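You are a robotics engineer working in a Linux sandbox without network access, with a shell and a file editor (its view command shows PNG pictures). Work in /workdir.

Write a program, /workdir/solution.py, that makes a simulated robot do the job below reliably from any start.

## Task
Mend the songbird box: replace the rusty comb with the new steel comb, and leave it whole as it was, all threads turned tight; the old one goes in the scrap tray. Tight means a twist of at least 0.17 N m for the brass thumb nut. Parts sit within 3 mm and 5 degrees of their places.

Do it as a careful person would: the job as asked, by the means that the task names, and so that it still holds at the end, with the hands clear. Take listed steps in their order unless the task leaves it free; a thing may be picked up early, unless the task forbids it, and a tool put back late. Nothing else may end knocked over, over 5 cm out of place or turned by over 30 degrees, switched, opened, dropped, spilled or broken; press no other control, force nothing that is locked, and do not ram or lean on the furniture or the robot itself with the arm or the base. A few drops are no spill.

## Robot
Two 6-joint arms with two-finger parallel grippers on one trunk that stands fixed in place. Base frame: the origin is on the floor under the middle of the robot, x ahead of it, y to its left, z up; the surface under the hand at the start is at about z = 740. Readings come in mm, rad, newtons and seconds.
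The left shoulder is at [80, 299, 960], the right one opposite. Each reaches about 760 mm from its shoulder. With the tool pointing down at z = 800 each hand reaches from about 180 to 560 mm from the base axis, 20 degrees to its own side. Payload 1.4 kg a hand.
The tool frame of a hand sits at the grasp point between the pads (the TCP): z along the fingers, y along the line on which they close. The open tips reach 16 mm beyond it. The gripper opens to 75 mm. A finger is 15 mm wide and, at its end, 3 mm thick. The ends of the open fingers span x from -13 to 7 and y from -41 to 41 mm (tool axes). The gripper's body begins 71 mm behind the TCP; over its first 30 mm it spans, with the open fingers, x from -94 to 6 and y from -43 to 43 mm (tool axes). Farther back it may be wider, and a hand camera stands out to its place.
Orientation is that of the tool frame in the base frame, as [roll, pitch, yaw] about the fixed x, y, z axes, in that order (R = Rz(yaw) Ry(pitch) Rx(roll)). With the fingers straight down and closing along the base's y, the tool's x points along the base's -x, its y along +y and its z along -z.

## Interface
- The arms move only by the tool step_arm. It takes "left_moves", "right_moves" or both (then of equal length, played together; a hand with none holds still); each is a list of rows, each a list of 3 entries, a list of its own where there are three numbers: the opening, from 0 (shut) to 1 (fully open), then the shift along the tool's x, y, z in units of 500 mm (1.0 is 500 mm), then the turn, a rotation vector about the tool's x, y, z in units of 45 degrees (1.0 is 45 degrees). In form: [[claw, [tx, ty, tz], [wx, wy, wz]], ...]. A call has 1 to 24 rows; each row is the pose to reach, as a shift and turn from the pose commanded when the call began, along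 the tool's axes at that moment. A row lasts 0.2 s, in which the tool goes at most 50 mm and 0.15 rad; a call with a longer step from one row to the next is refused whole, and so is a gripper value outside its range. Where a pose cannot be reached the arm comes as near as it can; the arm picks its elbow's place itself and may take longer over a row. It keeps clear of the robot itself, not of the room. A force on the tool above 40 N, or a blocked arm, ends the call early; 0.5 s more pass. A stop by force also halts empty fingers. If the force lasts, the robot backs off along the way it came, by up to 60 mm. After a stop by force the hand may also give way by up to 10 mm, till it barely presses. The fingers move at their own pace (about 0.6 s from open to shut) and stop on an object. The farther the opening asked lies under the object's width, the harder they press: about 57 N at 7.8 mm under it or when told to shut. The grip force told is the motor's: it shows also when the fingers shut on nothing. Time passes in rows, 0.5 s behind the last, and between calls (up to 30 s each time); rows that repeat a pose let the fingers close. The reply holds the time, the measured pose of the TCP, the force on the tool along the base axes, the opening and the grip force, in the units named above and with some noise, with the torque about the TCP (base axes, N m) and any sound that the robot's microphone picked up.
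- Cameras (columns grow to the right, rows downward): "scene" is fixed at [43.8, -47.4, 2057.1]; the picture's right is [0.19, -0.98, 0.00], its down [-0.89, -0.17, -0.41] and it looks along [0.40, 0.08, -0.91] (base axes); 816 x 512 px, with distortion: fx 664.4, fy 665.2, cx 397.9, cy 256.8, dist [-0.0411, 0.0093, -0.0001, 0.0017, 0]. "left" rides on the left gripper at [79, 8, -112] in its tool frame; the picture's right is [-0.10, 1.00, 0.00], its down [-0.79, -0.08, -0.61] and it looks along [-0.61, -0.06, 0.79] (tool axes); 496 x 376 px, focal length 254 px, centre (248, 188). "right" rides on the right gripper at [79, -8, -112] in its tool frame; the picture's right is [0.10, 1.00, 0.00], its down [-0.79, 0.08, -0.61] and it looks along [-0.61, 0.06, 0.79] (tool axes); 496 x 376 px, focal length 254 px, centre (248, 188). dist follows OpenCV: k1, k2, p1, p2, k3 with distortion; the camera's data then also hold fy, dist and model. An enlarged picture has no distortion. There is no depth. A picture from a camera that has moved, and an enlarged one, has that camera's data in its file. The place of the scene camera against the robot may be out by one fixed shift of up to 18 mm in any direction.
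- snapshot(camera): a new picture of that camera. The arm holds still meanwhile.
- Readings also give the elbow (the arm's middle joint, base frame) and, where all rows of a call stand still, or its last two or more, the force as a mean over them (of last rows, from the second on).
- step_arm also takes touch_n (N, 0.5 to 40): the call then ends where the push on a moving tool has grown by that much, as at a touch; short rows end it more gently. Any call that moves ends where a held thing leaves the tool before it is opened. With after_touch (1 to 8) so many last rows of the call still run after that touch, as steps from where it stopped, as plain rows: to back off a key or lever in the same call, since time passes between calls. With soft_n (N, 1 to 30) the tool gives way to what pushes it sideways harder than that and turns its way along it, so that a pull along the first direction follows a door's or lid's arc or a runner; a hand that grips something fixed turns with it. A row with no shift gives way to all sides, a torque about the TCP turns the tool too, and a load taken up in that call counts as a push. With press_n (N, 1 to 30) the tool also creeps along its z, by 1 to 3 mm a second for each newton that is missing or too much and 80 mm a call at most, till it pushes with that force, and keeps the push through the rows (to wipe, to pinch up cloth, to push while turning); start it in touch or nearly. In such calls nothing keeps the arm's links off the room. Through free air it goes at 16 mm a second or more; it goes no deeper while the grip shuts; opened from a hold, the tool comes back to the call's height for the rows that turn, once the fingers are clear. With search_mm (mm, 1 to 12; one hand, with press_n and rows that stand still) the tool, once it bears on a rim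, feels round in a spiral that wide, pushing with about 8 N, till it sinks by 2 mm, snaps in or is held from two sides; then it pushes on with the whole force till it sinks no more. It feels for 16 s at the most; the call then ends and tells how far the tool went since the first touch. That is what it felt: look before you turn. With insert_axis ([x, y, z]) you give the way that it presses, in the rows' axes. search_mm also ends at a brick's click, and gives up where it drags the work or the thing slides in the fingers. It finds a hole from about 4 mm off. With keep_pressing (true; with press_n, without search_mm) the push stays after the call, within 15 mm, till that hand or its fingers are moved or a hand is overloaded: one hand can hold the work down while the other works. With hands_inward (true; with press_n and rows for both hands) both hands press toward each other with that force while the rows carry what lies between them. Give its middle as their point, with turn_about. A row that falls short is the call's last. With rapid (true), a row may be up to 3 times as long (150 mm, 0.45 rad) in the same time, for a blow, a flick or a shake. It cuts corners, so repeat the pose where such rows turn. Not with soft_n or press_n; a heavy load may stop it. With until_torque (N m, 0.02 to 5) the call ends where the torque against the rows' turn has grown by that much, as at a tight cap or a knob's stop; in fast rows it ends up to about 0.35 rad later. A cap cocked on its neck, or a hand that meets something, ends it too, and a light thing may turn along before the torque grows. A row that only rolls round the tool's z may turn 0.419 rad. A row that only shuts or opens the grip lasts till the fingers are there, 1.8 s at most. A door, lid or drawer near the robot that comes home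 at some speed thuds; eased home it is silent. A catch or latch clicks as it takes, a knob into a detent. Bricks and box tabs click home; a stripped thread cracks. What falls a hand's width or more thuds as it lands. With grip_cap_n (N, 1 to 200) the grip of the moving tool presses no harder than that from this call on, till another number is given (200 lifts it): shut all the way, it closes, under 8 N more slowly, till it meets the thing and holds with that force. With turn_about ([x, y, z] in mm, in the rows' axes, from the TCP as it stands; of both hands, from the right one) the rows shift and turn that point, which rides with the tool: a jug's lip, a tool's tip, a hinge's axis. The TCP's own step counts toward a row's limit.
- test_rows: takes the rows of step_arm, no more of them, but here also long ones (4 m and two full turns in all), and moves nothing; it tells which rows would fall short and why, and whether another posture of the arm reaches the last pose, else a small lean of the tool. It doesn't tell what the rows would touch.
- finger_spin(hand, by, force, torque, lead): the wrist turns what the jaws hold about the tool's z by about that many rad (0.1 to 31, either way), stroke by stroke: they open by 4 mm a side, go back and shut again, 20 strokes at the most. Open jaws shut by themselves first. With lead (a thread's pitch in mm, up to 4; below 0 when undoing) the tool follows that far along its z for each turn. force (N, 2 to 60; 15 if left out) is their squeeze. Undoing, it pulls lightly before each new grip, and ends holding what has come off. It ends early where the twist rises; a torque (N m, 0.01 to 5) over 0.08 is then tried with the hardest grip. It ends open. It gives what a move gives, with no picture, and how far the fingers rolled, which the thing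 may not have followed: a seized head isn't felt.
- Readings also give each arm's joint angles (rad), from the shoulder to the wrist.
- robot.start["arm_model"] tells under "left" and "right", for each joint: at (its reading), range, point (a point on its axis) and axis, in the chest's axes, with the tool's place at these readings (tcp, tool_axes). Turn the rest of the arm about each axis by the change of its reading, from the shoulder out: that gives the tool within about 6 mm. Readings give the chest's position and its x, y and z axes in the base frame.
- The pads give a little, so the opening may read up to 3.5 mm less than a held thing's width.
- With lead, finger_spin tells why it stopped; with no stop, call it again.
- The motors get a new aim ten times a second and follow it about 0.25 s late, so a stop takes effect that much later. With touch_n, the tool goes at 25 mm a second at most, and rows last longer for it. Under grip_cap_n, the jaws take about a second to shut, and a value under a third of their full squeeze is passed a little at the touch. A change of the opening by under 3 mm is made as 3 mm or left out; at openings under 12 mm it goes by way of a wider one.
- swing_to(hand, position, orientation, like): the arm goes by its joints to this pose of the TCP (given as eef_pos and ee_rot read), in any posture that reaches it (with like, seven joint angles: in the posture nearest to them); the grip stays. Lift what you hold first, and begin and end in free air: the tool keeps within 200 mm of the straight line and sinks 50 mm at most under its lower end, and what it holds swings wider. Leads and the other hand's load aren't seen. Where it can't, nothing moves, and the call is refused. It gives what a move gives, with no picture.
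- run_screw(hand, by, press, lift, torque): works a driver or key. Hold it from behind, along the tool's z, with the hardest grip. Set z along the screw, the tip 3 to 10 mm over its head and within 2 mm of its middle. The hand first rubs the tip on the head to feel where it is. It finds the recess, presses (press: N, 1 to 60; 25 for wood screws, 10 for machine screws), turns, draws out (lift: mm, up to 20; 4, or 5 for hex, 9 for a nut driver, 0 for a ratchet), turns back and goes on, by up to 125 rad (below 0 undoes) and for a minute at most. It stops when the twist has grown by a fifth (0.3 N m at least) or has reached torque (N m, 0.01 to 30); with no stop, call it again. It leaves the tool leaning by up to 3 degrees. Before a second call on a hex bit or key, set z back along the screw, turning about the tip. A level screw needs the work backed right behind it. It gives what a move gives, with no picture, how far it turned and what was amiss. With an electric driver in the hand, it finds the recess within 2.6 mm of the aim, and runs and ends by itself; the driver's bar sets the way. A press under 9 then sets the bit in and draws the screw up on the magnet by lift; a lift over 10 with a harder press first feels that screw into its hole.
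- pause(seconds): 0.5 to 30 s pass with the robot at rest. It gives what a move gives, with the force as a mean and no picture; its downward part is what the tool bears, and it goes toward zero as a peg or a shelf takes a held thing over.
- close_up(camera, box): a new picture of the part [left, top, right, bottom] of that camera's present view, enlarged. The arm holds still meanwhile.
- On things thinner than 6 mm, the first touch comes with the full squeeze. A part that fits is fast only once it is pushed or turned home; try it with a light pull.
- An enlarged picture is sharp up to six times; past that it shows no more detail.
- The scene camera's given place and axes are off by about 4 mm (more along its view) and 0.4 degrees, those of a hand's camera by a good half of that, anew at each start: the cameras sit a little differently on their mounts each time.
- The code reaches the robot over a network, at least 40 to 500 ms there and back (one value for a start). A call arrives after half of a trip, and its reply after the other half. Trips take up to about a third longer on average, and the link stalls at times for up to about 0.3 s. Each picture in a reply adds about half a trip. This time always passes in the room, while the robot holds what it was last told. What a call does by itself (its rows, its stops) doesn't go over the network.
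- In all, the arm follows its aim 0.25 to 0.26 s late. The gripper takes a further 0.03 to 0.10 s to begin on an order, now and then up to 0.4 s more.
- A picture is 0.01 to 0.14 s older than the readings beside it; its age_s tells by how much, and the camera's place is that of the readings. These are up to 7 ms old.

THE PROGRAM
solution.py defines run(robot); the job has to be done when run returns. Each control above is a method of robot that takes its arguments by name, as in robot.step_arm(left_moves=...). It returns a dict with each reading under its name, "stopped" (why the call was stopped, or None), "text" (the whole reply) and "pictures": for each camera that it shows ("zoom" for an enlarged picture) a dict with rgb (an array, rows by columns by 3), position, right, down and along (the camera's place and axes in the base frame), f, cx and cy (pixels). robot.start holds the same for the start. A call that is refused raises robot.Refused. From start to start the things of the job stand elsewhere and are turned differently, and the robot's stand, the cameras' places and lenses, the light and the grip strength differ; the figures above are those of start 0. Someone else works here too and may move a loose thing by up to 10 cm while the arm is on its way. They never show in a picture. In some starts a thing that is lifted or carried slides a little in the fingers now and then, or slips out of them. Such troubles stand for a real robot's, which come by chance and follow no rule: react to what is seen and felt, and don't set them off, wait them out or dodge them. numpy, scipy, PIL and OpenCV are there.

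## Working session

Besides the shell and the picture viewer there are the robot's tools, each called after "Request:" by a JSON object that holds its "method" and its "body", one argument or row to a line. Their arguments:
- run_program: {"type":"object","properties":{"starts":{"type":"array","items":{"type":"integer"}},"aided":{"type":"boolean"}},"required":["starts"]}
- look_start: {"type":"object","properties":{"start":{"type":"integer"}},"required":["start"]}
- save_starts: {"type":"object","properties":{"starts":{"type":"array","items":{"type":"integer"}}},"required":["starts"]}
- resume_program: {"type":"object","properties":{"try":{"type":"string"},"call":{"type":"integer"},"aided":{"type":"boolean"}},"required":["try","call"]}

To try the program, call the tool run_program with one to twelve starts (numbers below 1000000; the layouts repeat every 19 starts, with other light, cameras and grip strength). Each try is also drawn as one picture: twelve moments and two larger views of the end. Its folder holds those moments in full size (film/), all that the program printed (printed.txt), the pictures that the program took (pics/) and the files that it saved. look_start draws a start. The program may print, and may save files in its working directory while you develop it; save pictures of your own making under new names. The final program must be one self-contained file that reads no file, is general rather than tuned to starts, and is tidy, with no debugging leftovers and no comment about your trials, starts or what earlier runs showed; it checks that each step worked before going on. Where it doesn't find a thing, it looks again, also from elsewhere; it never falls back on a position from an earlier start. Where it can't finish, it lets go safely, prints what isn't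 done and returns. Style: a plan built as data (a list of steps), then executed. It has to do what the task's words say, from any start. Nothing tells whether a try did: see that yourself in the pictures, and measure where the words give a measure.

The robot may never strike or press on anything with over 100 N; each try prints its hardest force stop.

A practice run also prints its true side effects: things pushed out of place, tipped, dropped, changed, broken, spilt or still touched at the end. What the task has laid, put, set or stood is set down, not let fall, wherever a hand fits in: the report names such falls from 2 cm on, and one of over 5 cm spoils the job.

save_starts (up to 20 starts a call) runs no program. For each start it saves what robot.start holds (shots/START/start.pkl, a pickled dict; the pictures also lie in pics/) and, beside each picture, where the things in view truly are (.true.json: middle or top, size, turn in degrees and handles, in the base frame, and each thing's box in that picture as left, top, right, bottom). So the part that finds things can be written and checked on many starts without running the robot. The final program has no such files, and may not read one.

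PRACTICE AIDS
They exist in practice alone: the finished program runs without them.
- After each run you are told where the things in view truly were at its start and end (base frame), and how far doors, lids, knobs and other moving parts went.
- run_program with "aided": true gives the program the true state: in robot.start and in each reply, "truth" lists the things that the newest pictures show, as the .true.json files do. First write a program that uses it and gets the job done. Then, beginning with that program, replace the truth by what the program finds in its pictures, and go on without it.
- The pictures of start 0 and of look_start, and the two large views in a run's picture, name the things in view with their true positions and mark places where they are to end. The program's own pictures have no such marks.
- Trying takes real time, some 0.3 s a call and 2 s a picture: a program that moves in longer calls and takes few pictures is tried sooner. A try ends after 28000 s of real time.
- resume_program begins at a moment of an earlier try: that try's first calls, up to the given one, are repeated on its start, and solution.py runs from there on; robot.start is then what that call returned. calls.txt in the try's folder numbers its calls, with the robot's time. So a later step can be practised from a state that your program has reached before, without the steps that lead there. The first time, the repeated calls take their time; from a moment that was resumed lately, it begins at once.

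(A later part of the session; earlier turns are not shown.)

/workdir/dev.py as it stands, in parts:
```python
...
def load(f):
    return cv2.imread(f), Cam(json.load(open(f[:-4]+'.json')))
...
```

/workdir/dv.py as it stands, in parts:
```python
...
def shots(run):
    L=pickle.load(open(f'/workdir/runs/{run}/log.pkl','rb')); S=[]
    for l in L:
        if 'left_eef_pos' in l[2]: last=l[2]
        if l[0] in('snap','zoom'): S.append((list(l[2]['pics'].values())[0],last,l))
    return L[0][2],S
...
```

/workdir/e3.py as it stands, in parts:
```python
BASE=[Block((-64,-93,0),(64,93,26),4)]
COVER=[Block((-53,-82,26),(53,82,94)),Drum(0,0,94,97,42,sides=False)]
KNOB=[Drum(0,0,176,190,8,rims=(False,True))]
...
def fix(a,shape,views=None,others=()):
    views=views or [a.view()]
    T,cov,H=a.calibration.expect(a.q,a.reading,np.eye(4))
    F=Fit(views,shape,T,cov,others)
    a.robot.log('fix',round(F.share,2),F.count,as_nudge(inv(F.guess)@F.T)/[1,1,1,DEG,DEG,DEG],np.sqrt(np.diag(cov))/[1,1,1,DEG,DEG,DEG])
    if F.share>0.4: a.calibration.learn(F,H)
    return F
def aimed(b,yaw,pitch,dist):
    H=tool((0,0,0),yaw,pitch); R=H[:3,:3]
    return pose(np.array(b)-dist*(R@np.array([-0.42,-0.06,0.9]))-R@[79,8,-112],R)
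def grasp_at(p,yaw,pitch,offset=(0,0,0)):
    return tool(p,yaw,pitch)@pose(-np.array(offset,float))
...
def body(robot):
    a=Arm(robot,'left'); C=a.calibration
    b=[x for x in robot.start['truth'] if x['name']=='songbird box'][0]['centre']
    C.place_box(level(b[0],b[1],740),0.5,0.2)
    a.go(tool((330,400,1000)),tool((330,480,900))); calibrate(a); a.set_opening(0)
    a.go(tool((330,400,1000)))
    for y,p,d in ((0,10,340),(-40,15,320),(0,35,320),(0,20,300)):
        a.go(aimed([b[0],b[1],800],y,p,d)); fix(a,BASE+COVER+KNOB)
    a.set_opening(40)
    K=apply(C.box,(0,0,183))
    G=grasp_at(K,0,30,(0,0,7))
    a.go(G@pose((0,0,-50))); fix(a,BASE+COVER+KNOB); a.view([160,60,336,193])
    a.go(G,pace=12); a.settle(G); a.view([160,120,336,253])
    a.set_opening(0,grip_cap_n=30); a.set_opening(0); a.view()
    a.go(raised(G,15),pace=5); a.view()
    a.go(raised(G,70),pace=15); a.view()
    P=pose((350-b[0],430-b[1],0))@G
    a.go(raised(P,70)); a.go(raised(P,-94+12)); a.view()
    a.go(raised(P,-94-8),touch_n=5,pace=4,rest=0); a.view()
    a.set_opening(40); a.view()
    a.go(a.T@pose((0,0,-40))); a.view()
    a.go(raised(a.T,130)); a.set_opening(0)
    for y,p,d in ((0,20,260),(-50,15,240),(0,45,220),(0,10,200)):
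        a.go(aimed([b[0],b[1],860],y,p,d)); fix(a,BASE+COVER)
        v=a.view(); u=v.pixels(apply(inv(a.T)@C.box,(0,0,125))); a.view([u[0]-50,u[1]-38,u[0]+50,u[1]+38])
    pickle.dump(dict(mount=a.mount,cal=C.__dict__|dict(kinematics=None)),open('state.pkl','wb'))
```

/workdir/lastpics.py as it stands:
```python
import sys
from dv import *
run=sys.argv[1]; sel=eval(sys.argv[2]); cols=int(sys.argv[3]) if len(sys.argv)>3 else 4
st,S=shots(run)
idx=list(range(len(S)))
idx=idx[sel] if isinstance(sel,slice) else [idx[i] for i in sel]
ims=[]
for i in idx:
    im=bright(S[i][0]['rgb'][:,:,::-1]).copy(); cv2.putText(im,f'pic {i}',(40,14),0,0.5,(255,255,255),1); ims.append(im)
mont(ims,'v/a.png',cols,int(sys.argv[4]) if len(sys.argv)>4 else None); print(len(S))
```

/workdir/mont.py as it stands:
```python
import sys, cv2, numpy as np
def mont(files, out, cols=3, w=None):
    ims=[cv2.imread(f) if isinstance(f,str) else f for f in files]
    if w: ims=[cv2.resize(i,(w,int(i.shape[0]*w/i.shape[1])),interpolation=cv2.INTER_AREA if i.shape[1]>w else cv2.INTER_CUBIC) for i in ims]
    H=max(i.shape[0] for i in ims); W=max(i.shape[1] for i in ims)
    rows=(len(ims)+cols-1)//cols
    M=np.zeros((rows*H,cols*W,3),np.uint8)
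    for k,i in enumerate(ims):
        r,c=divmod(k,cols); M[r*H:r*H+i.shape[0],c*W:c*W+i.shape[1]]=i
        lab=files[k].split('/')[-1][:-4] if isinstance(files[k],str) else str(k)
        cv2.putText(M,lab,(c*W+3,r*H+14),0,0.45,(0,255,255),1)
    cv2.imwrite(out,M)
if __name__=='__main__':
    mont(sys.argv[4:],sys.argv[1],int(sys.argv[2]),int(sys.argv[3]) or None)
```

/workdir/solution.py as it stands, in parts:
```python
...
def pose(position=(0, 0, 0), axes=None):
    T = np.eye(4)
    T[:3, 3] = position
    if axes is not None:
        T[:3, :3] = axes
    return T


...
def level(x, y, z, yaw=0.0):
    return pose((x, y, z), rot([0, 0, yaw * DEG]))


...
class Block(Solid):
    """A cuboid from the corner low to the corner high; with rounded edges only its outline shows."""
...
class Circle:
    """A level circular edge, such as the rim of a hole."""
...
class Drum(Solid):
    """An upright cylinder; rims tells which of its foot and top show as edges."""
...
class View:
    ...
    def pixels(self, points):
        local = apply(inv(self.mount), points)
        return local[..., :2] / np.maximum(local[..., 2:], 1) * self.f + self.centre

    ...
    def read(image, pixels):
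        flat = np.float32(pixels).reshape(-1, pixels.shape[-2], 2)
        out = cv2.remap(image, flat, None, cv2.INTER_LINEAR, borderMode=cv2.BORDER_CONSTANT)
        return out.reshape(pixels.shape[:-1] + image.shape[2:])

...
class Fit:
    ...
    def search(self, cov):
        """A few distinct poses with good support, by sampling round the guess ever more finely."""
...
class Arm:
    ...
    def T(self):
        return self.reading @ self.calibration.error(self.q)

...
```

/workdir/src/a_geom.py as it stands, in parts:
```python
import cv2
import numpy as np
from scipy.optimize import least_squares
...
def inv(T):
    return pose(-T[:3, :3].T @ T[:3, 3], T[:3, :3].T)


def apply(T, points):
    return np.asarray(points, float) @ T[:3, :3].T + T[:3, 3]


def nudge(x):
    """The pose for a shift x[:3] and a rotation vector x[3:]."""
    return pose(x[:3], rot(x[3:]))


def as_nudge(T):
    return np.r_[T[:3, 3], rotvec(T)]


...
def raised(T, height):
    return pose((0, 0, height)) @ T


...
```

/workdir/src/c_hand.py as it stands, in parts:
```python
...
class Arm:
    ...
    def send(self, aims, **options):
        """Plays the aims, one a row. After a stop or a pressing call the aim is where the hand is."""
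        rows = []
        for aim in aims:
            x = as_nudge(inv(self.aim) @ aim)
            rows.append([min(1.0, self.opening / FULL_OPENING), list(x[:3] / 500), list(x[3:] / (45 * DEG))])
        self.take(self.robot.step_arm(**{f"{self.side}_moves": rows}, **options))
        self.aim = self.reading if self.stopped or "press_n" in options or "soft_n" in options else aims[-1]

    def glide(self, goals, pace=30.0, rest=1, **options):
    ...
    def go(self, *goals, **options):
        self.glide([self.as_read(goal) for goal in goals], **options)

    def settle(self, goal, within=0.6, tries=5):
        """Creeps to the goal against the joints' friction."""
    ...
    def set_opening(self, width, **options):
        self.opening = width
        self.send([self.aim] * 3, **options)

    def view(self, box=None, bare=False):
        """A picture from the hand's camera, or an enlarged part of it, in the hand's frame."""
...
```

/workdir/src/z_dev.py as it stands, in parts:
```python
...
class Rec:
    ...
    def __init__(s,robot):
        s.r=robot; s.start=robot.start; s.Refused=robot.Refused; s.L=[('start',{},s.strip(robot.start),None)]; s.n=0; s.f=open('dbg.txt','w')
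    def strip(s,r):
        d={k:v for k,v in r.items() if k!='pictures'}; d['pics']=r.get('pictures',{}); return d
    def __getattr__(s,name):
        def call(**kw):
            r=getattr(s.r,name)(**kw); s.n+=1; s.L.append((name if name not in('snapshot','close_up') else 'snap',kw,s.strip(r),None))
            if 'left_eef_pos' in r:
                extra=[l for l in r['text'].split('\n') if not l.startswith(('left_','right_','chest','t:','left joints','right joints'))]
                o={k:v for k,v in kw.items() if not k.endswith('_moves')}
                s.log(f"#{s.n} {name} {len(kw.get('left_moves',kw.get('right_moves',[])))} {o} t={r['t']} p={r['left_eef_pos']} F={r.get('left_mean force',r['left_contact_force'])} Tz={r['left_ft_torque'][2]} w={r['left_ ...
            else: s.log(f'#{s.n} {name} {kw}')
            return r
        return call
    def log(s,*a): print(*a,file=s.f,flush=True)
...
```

View /workdir/v/a.png

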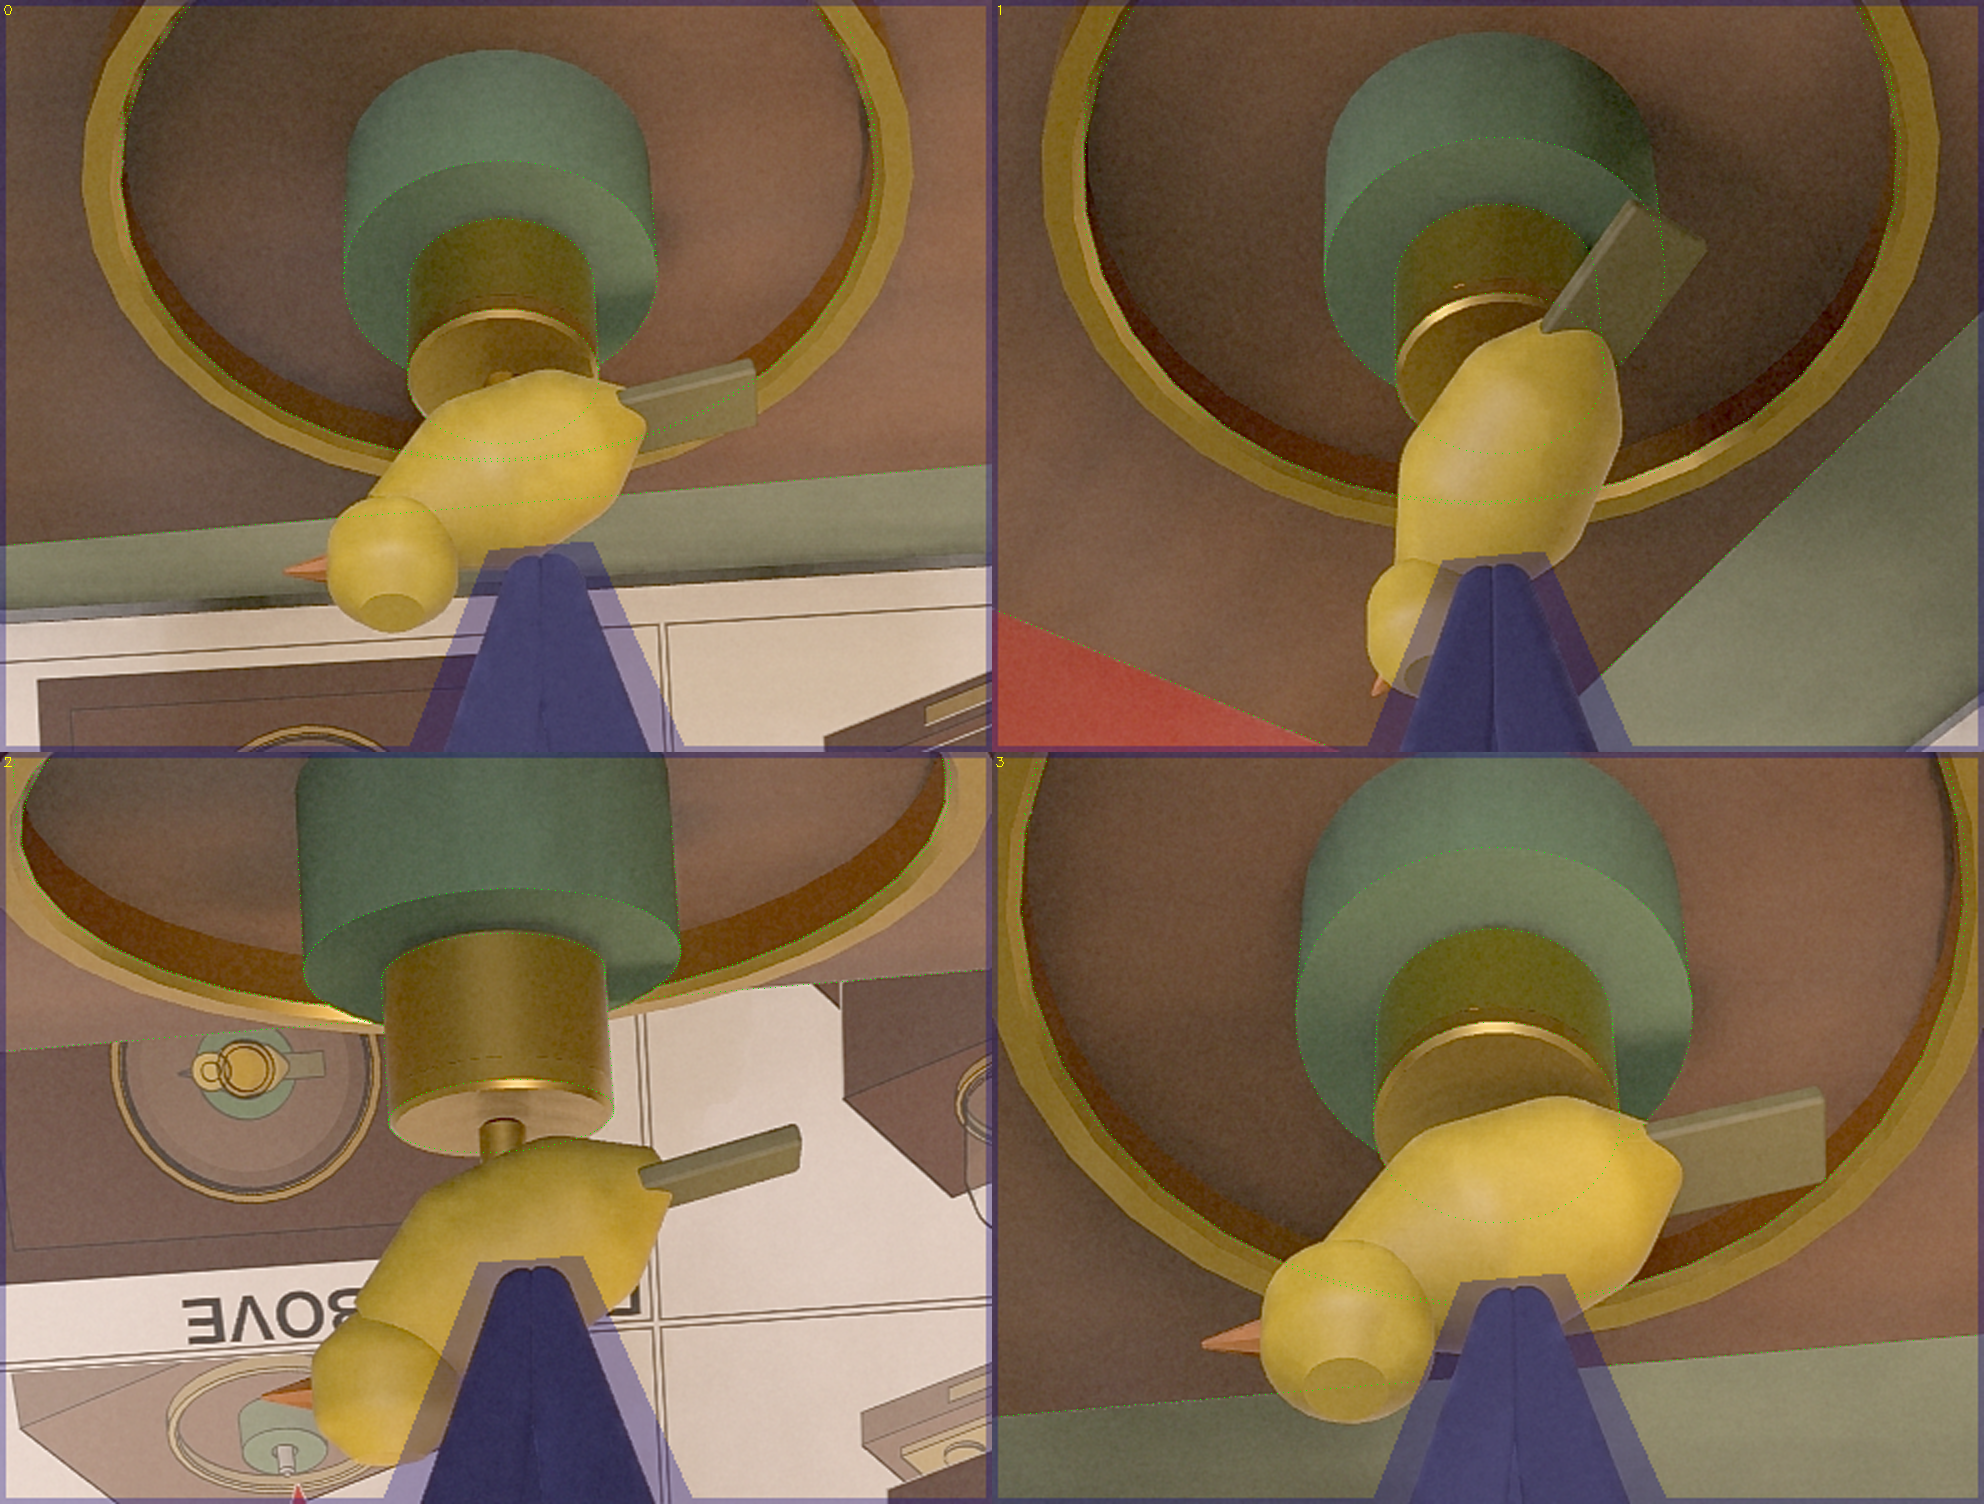

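```bash
cd /workdir
python3 - <<'EOF'
import re
s=open('src/c_hand.py').read()
s=s.replace('''        self.aim = self.reading if self.stopped or "press_n" in options or "soft_n" in options else aims[-1]
''','''        row = re.search(r"stopped in row (\\d+).*lies on the row's line", self.stopped or "")
        if row:
            start, end = [self.aim, *aims][int(row[1]) - 1:int(row[1]) + 1]
            scale = np.array([1, 1, 1, 100, 100, 100])
            way, got = (as_nudge(inv(start) @ T) for T in (end, self.reading))
            self.aim = start @ nudge(way * ((way * scale) @ (got * scale)) / max((way * scale) @ (way * scale), 1e-6))
        else:
            self.aim = self.reading if self.stopped or "press_n" in options or "soft_n" in options else aims[-1]
''')
open('src/c_hand.py','w').write(s)
s=open('src/a_geom.py').read()
s=s.replace('import cv2\n','import re\n\nimport cv2\n',1)
open('src/a_geom.py','w').write(s)
s=open('src/z_dev.py').read()
s=s.replace('''s.r=robot; s.start=robot.start; s.Refused=robot.Refused; s.L=[('start',{},s.strip(robot.start),None)];''','''s.r=robot; s.start=robot.start; s.Refused=robot.Refused; s.old=[]
        if globals().get('REPLAY'):
            s.old=pickle.load(open(f'/workdir/runs/{REPLAY[0]}/log.pkl','rb'))[:REPLAY[1]+1]; s.start=s.back(s.old[0][2])
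        s.L=[('start',{},s.strip(s.start),None)];''')
s=s.replace('''    def __getattr__''','''    def back(s,d): return {**{k:v for k,v in d.items() if k!='pics'},'pictures':d['pics']}
    def __getattr__''')
s=s.replace('''r=getattr(s.r,name)(**kw); s.n+=1;''','''s.n+=1
            if s.n<len(s.old):
                assert s.old[s.n][0]==(name if name not in('snapshot','close_up') else 'snap'),('replay differs',s.n,name)
                r=s.back(s.old[s.n][2])
            else: r=getattr(s.r,name)(**kw)
           ''')
s=s.replace("{r['stopped'] or ''} ","")
s=s.replace('''else: s.log(f'#{s.n} {name} {kw}')''','''else: s.log(f"#{s.n} {name} pic {sum(l[0]=='snap' for l in s.L)-1}")''')
open('src/z_dev.py','w').write(s)
s=open('e3.py').read()
s=s.replace("COVER=[Block((-53,-82,26),(53,82,94)),Drum(0,0,94,97,42,sides=False)]","COVER=[Block((-53,-82,26),(53,82,94)),Circle(0,0,99,43.3),Circle(0,0,99,39.4)]\nBOSS=[Drum(0,0,94,110,16)]")
s=s.replace("Block((-64,-93,0),(64,93,26),4)","Block((-64,-93,0),(64,93,26),5)")
s=s[:s.index("    for y,p,d in ((0,20,260)")]
s+='''    a.go(aimed([b[0],b[1],860],-50,15,240)); fix(a,BASE+COVER+BOSS); a.set_opening(34)
    G=grasp_at(apply(C.box,(0,0,118)),-90,15,(0,0,9))
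    a.go(raised(G,55)); fix(a,BASE+COVER+BOSS)
    a.go(G,pace=10); a.settle(G); fix(a,BASE+COVER+BOSS); a.view([190,100,306,188])
    a.set_opening(0,grip_cap_n=200); a.view([190,100,306,188])
    for h in range(3,31,3): a.go(raised(G,h),pace=3,rest=2)
    a.view([190,100,306,188]); a.view()
    pickle.dump(dict(mount=a.mount,cal=C.__dict__|dict(kinematics=None)),open('state.pkl','wb'))
'''
open('e3.py','w').write(s)
EOF
cat src/[a-y]_*.py src/z_dev.py e3.py > solution.py
```

```text
(no output)
```

Request:
{"method": "run_program", "body": {
  "starts": [0],
  "aided": true
}}

```text
start 0: the program ran to its end; ended at 84 s after 68 calls; force stops 0; side effects: wm bird is still touched; picture: runs/007_start0/film.png
truly, at the start (base frame, mm): songbird box middle [530.0, 190.0, 800.0], turned -90.0 degrees; steel comb middle [621.0, 390.0, 752.0], turned -130.0 degrees; walnut cover middle [530.0, 190.0, 808.0], turned -90.0 degrees; clear dome middle [530.0, 190.0, 882.0], turned -90.0 degrees; yellow bird middle [530.0, 194.0, 871.0], turned -90.0 degrees; scrap tray top [592.0, -16.0, 744.0], turned -95.0 degrees; scrap tray middle [592.0, -16.0, 751.0], turned -95.0 degrees
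truly, at the end (base frame, mm): songbird box middle [530.0, 190.0, 800.0], turned -90.0 degrees; steel comb middle [621.0, 390.0, 752.0], turned -130.0 degrees; walnut cover middle [530.0, 190.0, 808.0], turned -90.0 degrees; clear dome middle [350.0, 436.0, 788.0], turned -89.0 degrees; yellow bird middle [528.0, 194.0, 883.0], turned -90.0 degrees; scrap tray top [592.0, -16.0, 744.0], turned -95.0 degrees; scrap tray middle [592.0, -16.0, 751.0], turned -95.0 degrees; songbird leaflet middle [809.0, 266.0, 873.0], turned -92.0 degrees; spares board middle [611.0, 437.0, 746.0], turned -94.0 degrees
```

```bash
cd /workdir; cut -c1-170 runs/007_start0/dbg.txt | sed -n '/#43/,$p'; python3 lastpics.py 007_start0 "slice(-6,None)" 3
```

```text
#43 snapshot pic 16
fix 0.7 458 [-0.27 -1.23  0.14 -0.04  0.19 -0.14] [2.11 1.74 1.84 0.33 0.37 0.33]
#44 step_arm 3 {} t=56.1 p=[506.4, 230.0, 952.8] F=[0.06, 0.28, 0.38] Tz=0.03 w=34.0 g=0.0 
#45 step_arm 7 {} t=58.2 p=[532.4, 187.5, 920.5] F=[3.2, -1.0, 2.4] Tz=0.01 w=34.0 g=0.0 
#46 snapshot pic 17
fix 0.7 342 [ 2.7  -0.63  0.54 -0.02 -0.22 -0.02] [2.   1.49 1.89 0.32 0.39 0.36]
#47 step_arm 7 {} t=60.6 p=[534.3, 187.1, 864.9] F=[2.6, -0.2, 1.2] Tz=-0.02 w=34.0 g=0.1 
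#48 step_arm 2 {} t=61.7 p=[534.0, 185.1, 862.3] F=[-8.4, 2.2, -1.8] Tz=-0.02 w=34.0 g=0.1 
#49 step_arm 2 {} t=62.8 p=[534.8, 185.3, 865.6] F=[-2.1, 0.1, -0.7] Tz=0.0 w=34.0 g=0.0 
#50 step_arm 2 {} t=63.9 p=[534.9, 185.8, 865.6] F=[-0.7, 1.4, 0.4] Tz=0.0 w=34.0 g=0.1 
#51 step_arm 2 {} t=65.0 p=[534.9, 185.8, 865.6] F=[-0.5, 0.4, -0.7] Tz=0.06 w=34.0 g=0.0 
#52 step_arm 2 {} t=66.1 p=[534.9, 185.8, 865.6] F=[-0.4, 0.9, -0.1] Tz=0.01 w=34.0 g=0.0 
#53 snapshot pic 18
fix 0.64 362 [ 0.06  1.03  0.12 -0.06  0.05 -0.04] [1.15 0.85 0.95 0.27 0.3  0.25]
#54 close_up pic 19
#55 step_arm 3 {'grip_cap_n': 200} t=68.2 p=[535.5, 186.0, 867.9] F=[-4.54, 0.79, 0.21] Tz=0.03 w=17.8 g=57.3 
#56 close_up pic 20
#57 step_arm 4 {} t=70.0 p=[535.4, 186.2, 868.0] F=[4.34, -1.54, 1.09] Tz=0.01 w=17.8 g=57.1 
#58 step_arm 4 {} t=71.5 p=[535.4, 186.2, 868.2] F=[0.14, -0.28, -1.38] Tz=0.03 w=17.8 g=57.4 
#59 step_arm 4 {} t=73.0 p=[535.5, 186.3, 868.3] F=[-3.04, 0.2, -2.54] Tz=0.0 w=17.8 g=57.2 
#60 step_arm 4 {} t=74.5 p=[535.4, 186.3, 868.4] F=[-5.27, 0.96, -3.87] Tz=0.03 w=17.8 g=57.3 
#61 step_arm 4 {} t=76.0 p=[535.5, 186.4, 868.6] F=[-3.54, 0.18, -4.93] Tz=0.03 w=17.8 g=56.5 
#62 step_arm 4 {} t=77.5 p=[535.2, 186.6, 868.7] F=[-4.54, 0.64, -6.71] Tz=0.04 w=17.8 g=57.4 
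#63 step_arm 4 {} t=79.0 p=[535.2, 186.8, 868.9] F=[-0.07, 0.02, -6.04] Tz=0.05 w=17.8 g=57.2 
#64 step_arm 4 {} t=80.5 p=[535.1, 186.6, 869.1] F=[-5.83, 1.11, -7.77] Tz=0.05 w=17.8 g=57.1 
#65 step_arm 4 {} t=82.0 p=[534.8, 186.5, 868.9] F=[-2.76, 0.42, -8.07] Tz=0.03 w=17.8 g=56.8 
#66 step_arm 4 {} t=83.5 p=[533.3, 187.0, 880.5] F=[-1.81, 0.53, -3.97] Tz=0.02 w=17.8 g=57.1 heard: pop
#67 close_up pic 21
#68 snapshot pic 22
23
```

View /workdir/v/a.png

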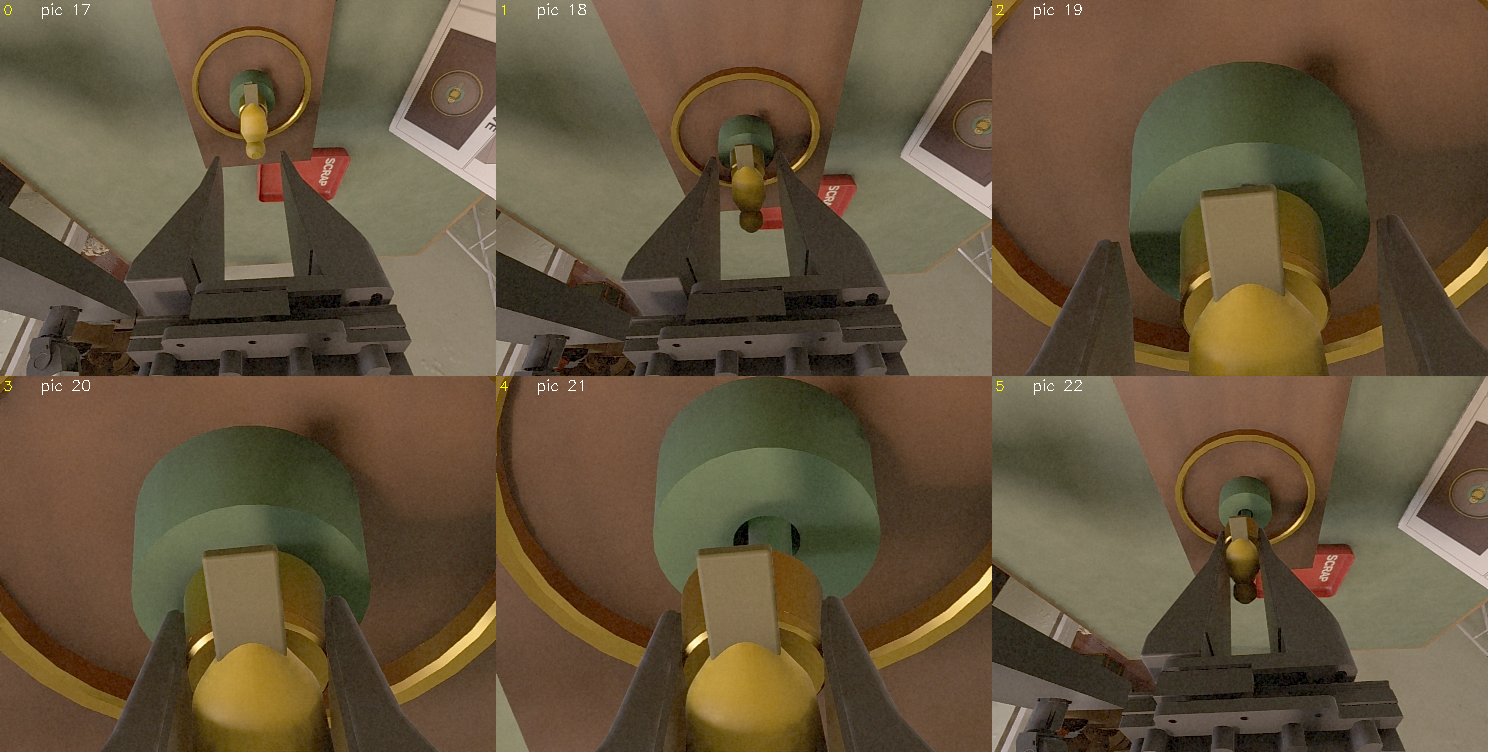

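```bash
cd /workdir
python3 - <<'EOF'
s=open('e3.py').read()
s=s[:s.index("    pickle.dump(dict(mount")]
s='REPLAY=("007_start0",68)\n'+s+'''    a.go(raised(G,45),pace=10); a.view([190,100,306,188])
    P=level(330,300,740,60)@pose((0,0,-111))@inv(C.box)@G
    a.go(raised(G,60),raised(P,171)); a.go(raised(P,12)); a.view()
    a.go(raised(P,-15),touch_n=4,pace=3,rest=0); a.set_opening(34); a.view([190,100,306,188])
    a.go(raised(a.T,50),pace=15); a.view(); a.go(raised(a.T,140)); a.set_opening(50)
    G=grasp_at(apply(C.box,(0,0,103)),0,25,(0,0,8))
    a.go(G@pose((0,0,-90))); fix(a,BASE+COVER+BOSS); a.view([190,40,306,128])
    a.go(raised(G,35)); fix(a,BASE+COVER+BOSS)
    a.go(G,pace=10); a.settle(G); a.set_opening(0); a.view()
    a.go(raised(G,20),pace=5); a.view(); a.go(raised(G,115),pace=15); a.view()
    P=level(300,60,740,-30)@pose((0,0,-26))@inv(C.box)@G
    a.go(raised(P,141)); a.go(raised(P,15)); a.view()
    a.go(raised(P,-20),touch_n=6,pace=3,rest=0); a.set_opening(50); a.view()
    a.go(a.T@pose((0,0,-50))); a.go(raised(a.T,60)); a.set_opening(0)
    for y,p,d in ((0,20,300),(0,10,220),(-50,15,240),(-90,10,220),(0,45,240),(50,15,240)):
        a.go(aimed([b[0],b[1],790],y,p,d)); v=a.view(); fix(a,BASE,[v])
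        for c,h in (((0,0,35),110),((0,50,45),55)):
            u=v.pixels(apply(inv(a.T)@C.box,c)); h=h*220/d; a.view([u[0]-h,max(0,u[1]-h*.76),u[0]+h,u[1]+h*.76])
    pickle.dump(dict(mount=a.mount,cal=C.__dict__|dict(kinematics=None)),open('state.pkl','wb'))
'''
open('e3.py','w').write(s)
EOF
cat src/[a-y]_*.py src/z_dev.py e3.py > solution.py
```

```text
(no output)
```

Request:
{"method": "resume_program", "body": {
  "try": "007_start0",
  "call": 68,
  "aided": true
}}

```text
start 0: the program ran to its end; ended at 152 s after 62 calls; force stops 0; side effects: none; picture: runs/008_start0/film.png
truly, at the start (base frame, mm): songbird box middle [530.0, 190.0, 800.0], turned -90.0 degrees; steel comb middle [621.0, 390.0, 752.0], turned -130.0 degrees; walnut cover middle [530.0, 190.0, 808.0], turned -90.0 degrees; clear dome middle [530.0, 190.0, 882.0], turned -90.0 degrees; yellow bird middle [530.0, 194.0, 871.0], turned -90.0 degrees; scrap tray top [592.0, -16.0, 744.0], turned -95.0 degrees; scrap tray middle [592.0, -16.0, 751.0], turned -95.0 degrees
truly, at the end (base frame, mm): songbird box middle [530.0, 190.0, 800.0], turned -90.0 degrees; steel comb middle [621.0, 390.0, 752.0], turned -130.0 degrees; clamp bar middle [530.0, 246.0, 798.0], turned -90.0 degrees; walnut cover middle [296.0, 58.0, 782.0], turned -120.0 degrees; clear dome middle [350.0, 436.0, 788.0], turned -89.0 degrees; brass thumb nut middle [503.0, 246.0, 810.0], turned -90.0 degrees; brass thumb nut middle [557.0, 246.0, 810.0], turned -90.0 degrees; yellow bird middle [328.0, 305.0, 760.0], turned -30.0 degrees; rusty comb middle [530.0, 234.0, 787.0], turned -90.0 degrees; scrap tray top [592.0, -16.0, 744.0], turned -95.0 degrees; scrap tray middle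 [592.0, -16.0, 751.0], turned -95.0 degrees; songbird leaflet middle [809.0, 266.0, 873.0], turned -92.0 degrees; spares board middle [611.0, 437.0, 746.0], turned -94.0 degrees
```

```bash
cd /workdir; cut -c1-150 runs/008_start0/dbg.txt | sed -n '/#69/,$p' | grep -v "pic " | head -48; python3 -c "
from dv import *
st,S=shots('008_start0')
print([t for t in S[-1][2][2]['truth'] if t['name'] in('clamp bar','brass thumb nut','rusty comb')])"; python3 lastpics.py 008_start0 "[-17,-14,-13,-11,-10,-8,-7,-5,-4]" 3 660
```

```text
#69 step_arm 3 {} t=86.3 p=[533.2, 186.5, 904.5] F=[0.5, -0.2, -1.4] Tz=-0.02 w=17.8 g=56.6 
#71 step_arm 11 {} t=89.5 p=[329.9, 303.8, 922.0] F=[-1.1, 0.2, -1.2] Tz=0.01 w=17.8 g=56.7 
#72 step_arm 7 {} t=91.5 p=[333.1, 303.4, 764.2] F=[1.4, -0.6, -0.9] Tz=-0.01 w=17.8 g=57.3 
#74 step_arm 10 {'touch_n': 4} t=93.5 p=[333.7, 303.5, 756.7] F=[-0.4, 0.1, -0.1] Tz=0.03 w=17.8 g=57.2 stopped in row 5 (left hand): the force on the
#75 step_arm 3 {} t=95.0 p=[333.9, 303.6, 756.9] F=[-1.23, -0.06, 0.54] Tz=0.05 w=33.7 g=0.0 
#77 step_arm 5 {} t=97.0 p=[330.9, 303.7, 805.4] F=[0.0, -1.2, -1.0] Tz=0.01 w=33.7 g=0.0 
#79 step_arm 6 {} t=99.1 p=[328.7, 304.4, 944.8] F=[-0.7, -0.1, -1.1] Tz=0.01 w=33.7 g=0.2 
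#80 step_arm 3 {} t=100.6 p=[328.7, 304.2, 945.1] F=[0.87, 0.01, -0.38] Tz=-0.02 w=49.6 g=0.2 
#81 step_arm 8 {} t=102.9 p=[489.1, 192.6, 929.6] F=[-1.0, 0.8, 1.0] Tz=0.01 w=49.6 g=0.0 
fix 0.76 417 [-0.53  0.03  0.55  0.03  0.19 -0.03] [1.49 1.44 1.19 0.27 0.29 0.29]
#84 step_arm 3 {} t=104.9 p=[525.1, 190.0, 883.1] F=[-2.7, -0.9, -0.1] Tz=0.02 w=49.6 g=0.0 
fix 0.66 493 [-0.32  1.53 -0.07  0.13  0.23  0.06] [0.94 0.81 0.83 0.22 0.24 0.23]
#86 step_arm 5 {} t=106.9 p=[528.9, 192.1, 850.6] F=[-0.1, 0.3, 1.0] Tz=0.03 w=49.6 g=0.0 
#87 step_arm 2 {} t=108.0 p=[528.1, 192.2, 848.8] F=[-2.0, 0.0, 2.0] Tz=0.03 w=49.6 g=0.1 
#88 step_arm 2 {} t=109.1 p=[528.6, 192.6, 848.9] F=[-2.8, 0.1, 1.5] Tz=0.04 w=49.6 g=0.0 
#89 step_arm 2 {} t=110.2 p=[528.9, 192.6, 848.7] F=[-2.1, 0.3, 1.4] Tz=0.04 w=49.6 g=0.0 
#90 step_arm 2 {} t=111.3 p=[528.8, 192.1, 848.5] F=[-0.4, 0.2, 3.1] Tz=0.08 w=49.6 g=0.2 
#91 step_arm 2 {} t=112.4 p=[528.9, 192.5, 848.6] F=[-0.2, 0.2, 2.9] Tz=0.03 w=49.6 g=0.1 
#92 step_arm 3 {} t=113.9 p=[529.4, 193.2, 848.7] F=[-3.64, 0.59, 1.66] Tz=0.04 w=31.1 g=57.5 
#94 step_arm 7 {} t=116.3 p=[528.2, 193.2, 858.0] F=[-0.1, -0.3, -2.8] Tz=0.03 w=31.1 g=56.8 
#96 step_arm 8 {} t=118.9 p=[523.7, 193.3, 952.0] F=[-1.3, 0.3, -2.9] Tz=0.01 w=31.1 g=56.2 
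#98 step_arm 10 {} t=121.8 p=[297.0, 64.7, 955.5] F=[1.4, -0.6, -1.6] Tz=-0.05 w=31.1 g=57.1 
#99 step_arm 6 {} t=123.7 p=[295.4, 66.2, 832.8] F=[0.1, 0.2, -1.0] Tz=0.03 w=31.1 g=56.9 
#101 step_arm 12 {'touch_n': 6} t=126.0 p=[298.6, 61.1, 823.9] F=[0.6, -0.3, -0.3] Tz=-0.02 w=31.1 g=56.9 stopped in row 7 (left hand): the force on t
#102 step_arm 3 {} t=127.5 p=[299.5, 62.0, 823.7] F=[1.08, -1.69, 0.1] Tz=0.02 w=50.3 g=0.4 
#104 step_arm 3 {} t=129.1 p=[279.8, 73.7, 866.6] F=[0.7, 0.3, -1.6] Tz=-0.07 w=50.3 g=0.1 
#105 step_arm 3 {} t=130.3 p=[279.7, 74.2, 923.3] F=[-0.1, -0.1, -0.3] Tz=0.02 w=50.3 g=0.0 
#106 step_arm 3 {} t=132.0 p=[280.0, 74.3, 924.8] F=[-0.66, 1.29, -0.98] Tz=-0.02 w=0.0 g=38.0 
#107 step_arm 8 {} t=134.3 p=[433.7, 203.4, 919.6] F=[2.3, -0.7, 2.2] Tz=-0.05 w=0.0 g=38.6 
fix 0.88 153 [ 0.89  0.04  0.62 -0.   -0.13  0.02] [1.38 1.38 1.2  0.26 0.27 0.26]
#111 step_arm 4 {} t=136.7 p=[500.9, 199.1, 872.5] F=[-2.0, 0.8, -0.7] Tz=-0.03 w=0.0 g=38.6 
fix 0.81 195 [-1.34  0.7  -0.01  0.06  0.21  0.01] [1.16 0.94 1.   0.23 0.25 0.23]
#115 step_arm 8 {} t=139.9 p=[508.5, 229.4, 879.6] F=[-2.5, -0.3, -1.0] Tz=0.04 w=0.0 g=38.8 
fix 0.6 156 [ 1.54 -1.73 -0.48 -0.11 -0.12 -0.  ] [1.16 1.11 0.9  0.25 0.26 0.24]
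#119 step_arm 7 {} t=142.8 p=[539.6, 212.4, 872.1] F=[-2.2, -0.5, 1.0] Tz=0.02 w=0.0 g=38.3 
fix 0.68 134 [-0.29  0.79  0.47  0.15  0.05  0.12] [1.16 1.11 1.03 0.28 0.29 0.28]
#123 step_arm 14 {} t=147.2 p=[446.1, 198.4, 842.7] F=[1.1, -0.1, -0.9] Tz=-0.04 w=0.0 g=38.4 
fix 0.73 208 [-1.84  0.23 -1.48  0.11  0.27 -0.04] [2.62 1.32 2.18 0.29 0.53 0.26]
#127 step_arm 9 {} t=150.6 p=[487.3, 159.0, 883.5] F=[4.8, -1.6, -0.2] Tz=0.01 w=0.0 g=38.5 
fix 0.75 157 [ 2.2   0.01  0.45  0.1  -0.21 -0.1 ] [1.6  1.23 1.03 0.3  0.32 0.37]
[{'name': 'clamp bar', 'centre': [530.0, 246.0, 798.0], 'size': [16.0, 78.0, 9.0], 'yaw': -90.0, 'tilt': 0, 'foot_top_z': [794.0, 803.0]}, {'name': 'brass thumb nut', 'centre': [503.0, 246.0, 810.0], 'size': [25.0, 24.0, 14.0], 'yaw': -90.0, 'tilt': 0, 'foot_top_z': [803.0, 817.0]}, {'name': 'brass thumb nut', 'centre': [557.0, 246.0, 810.0], 'size': [25.0, 24.0, 14.0], 'yaw': -90.0, 'tilt': 0, 'foot_top_z': [803.0, 817.0]}, {'name': 'rusty comb', 'centre': [530.0, 234.0, 787.0], 'size': [41.0, 78.0, 13.0], 'yaw': -90.0, 'tilt': 0, 'foot_top_z': [781.0, 794.0]}]
53
```

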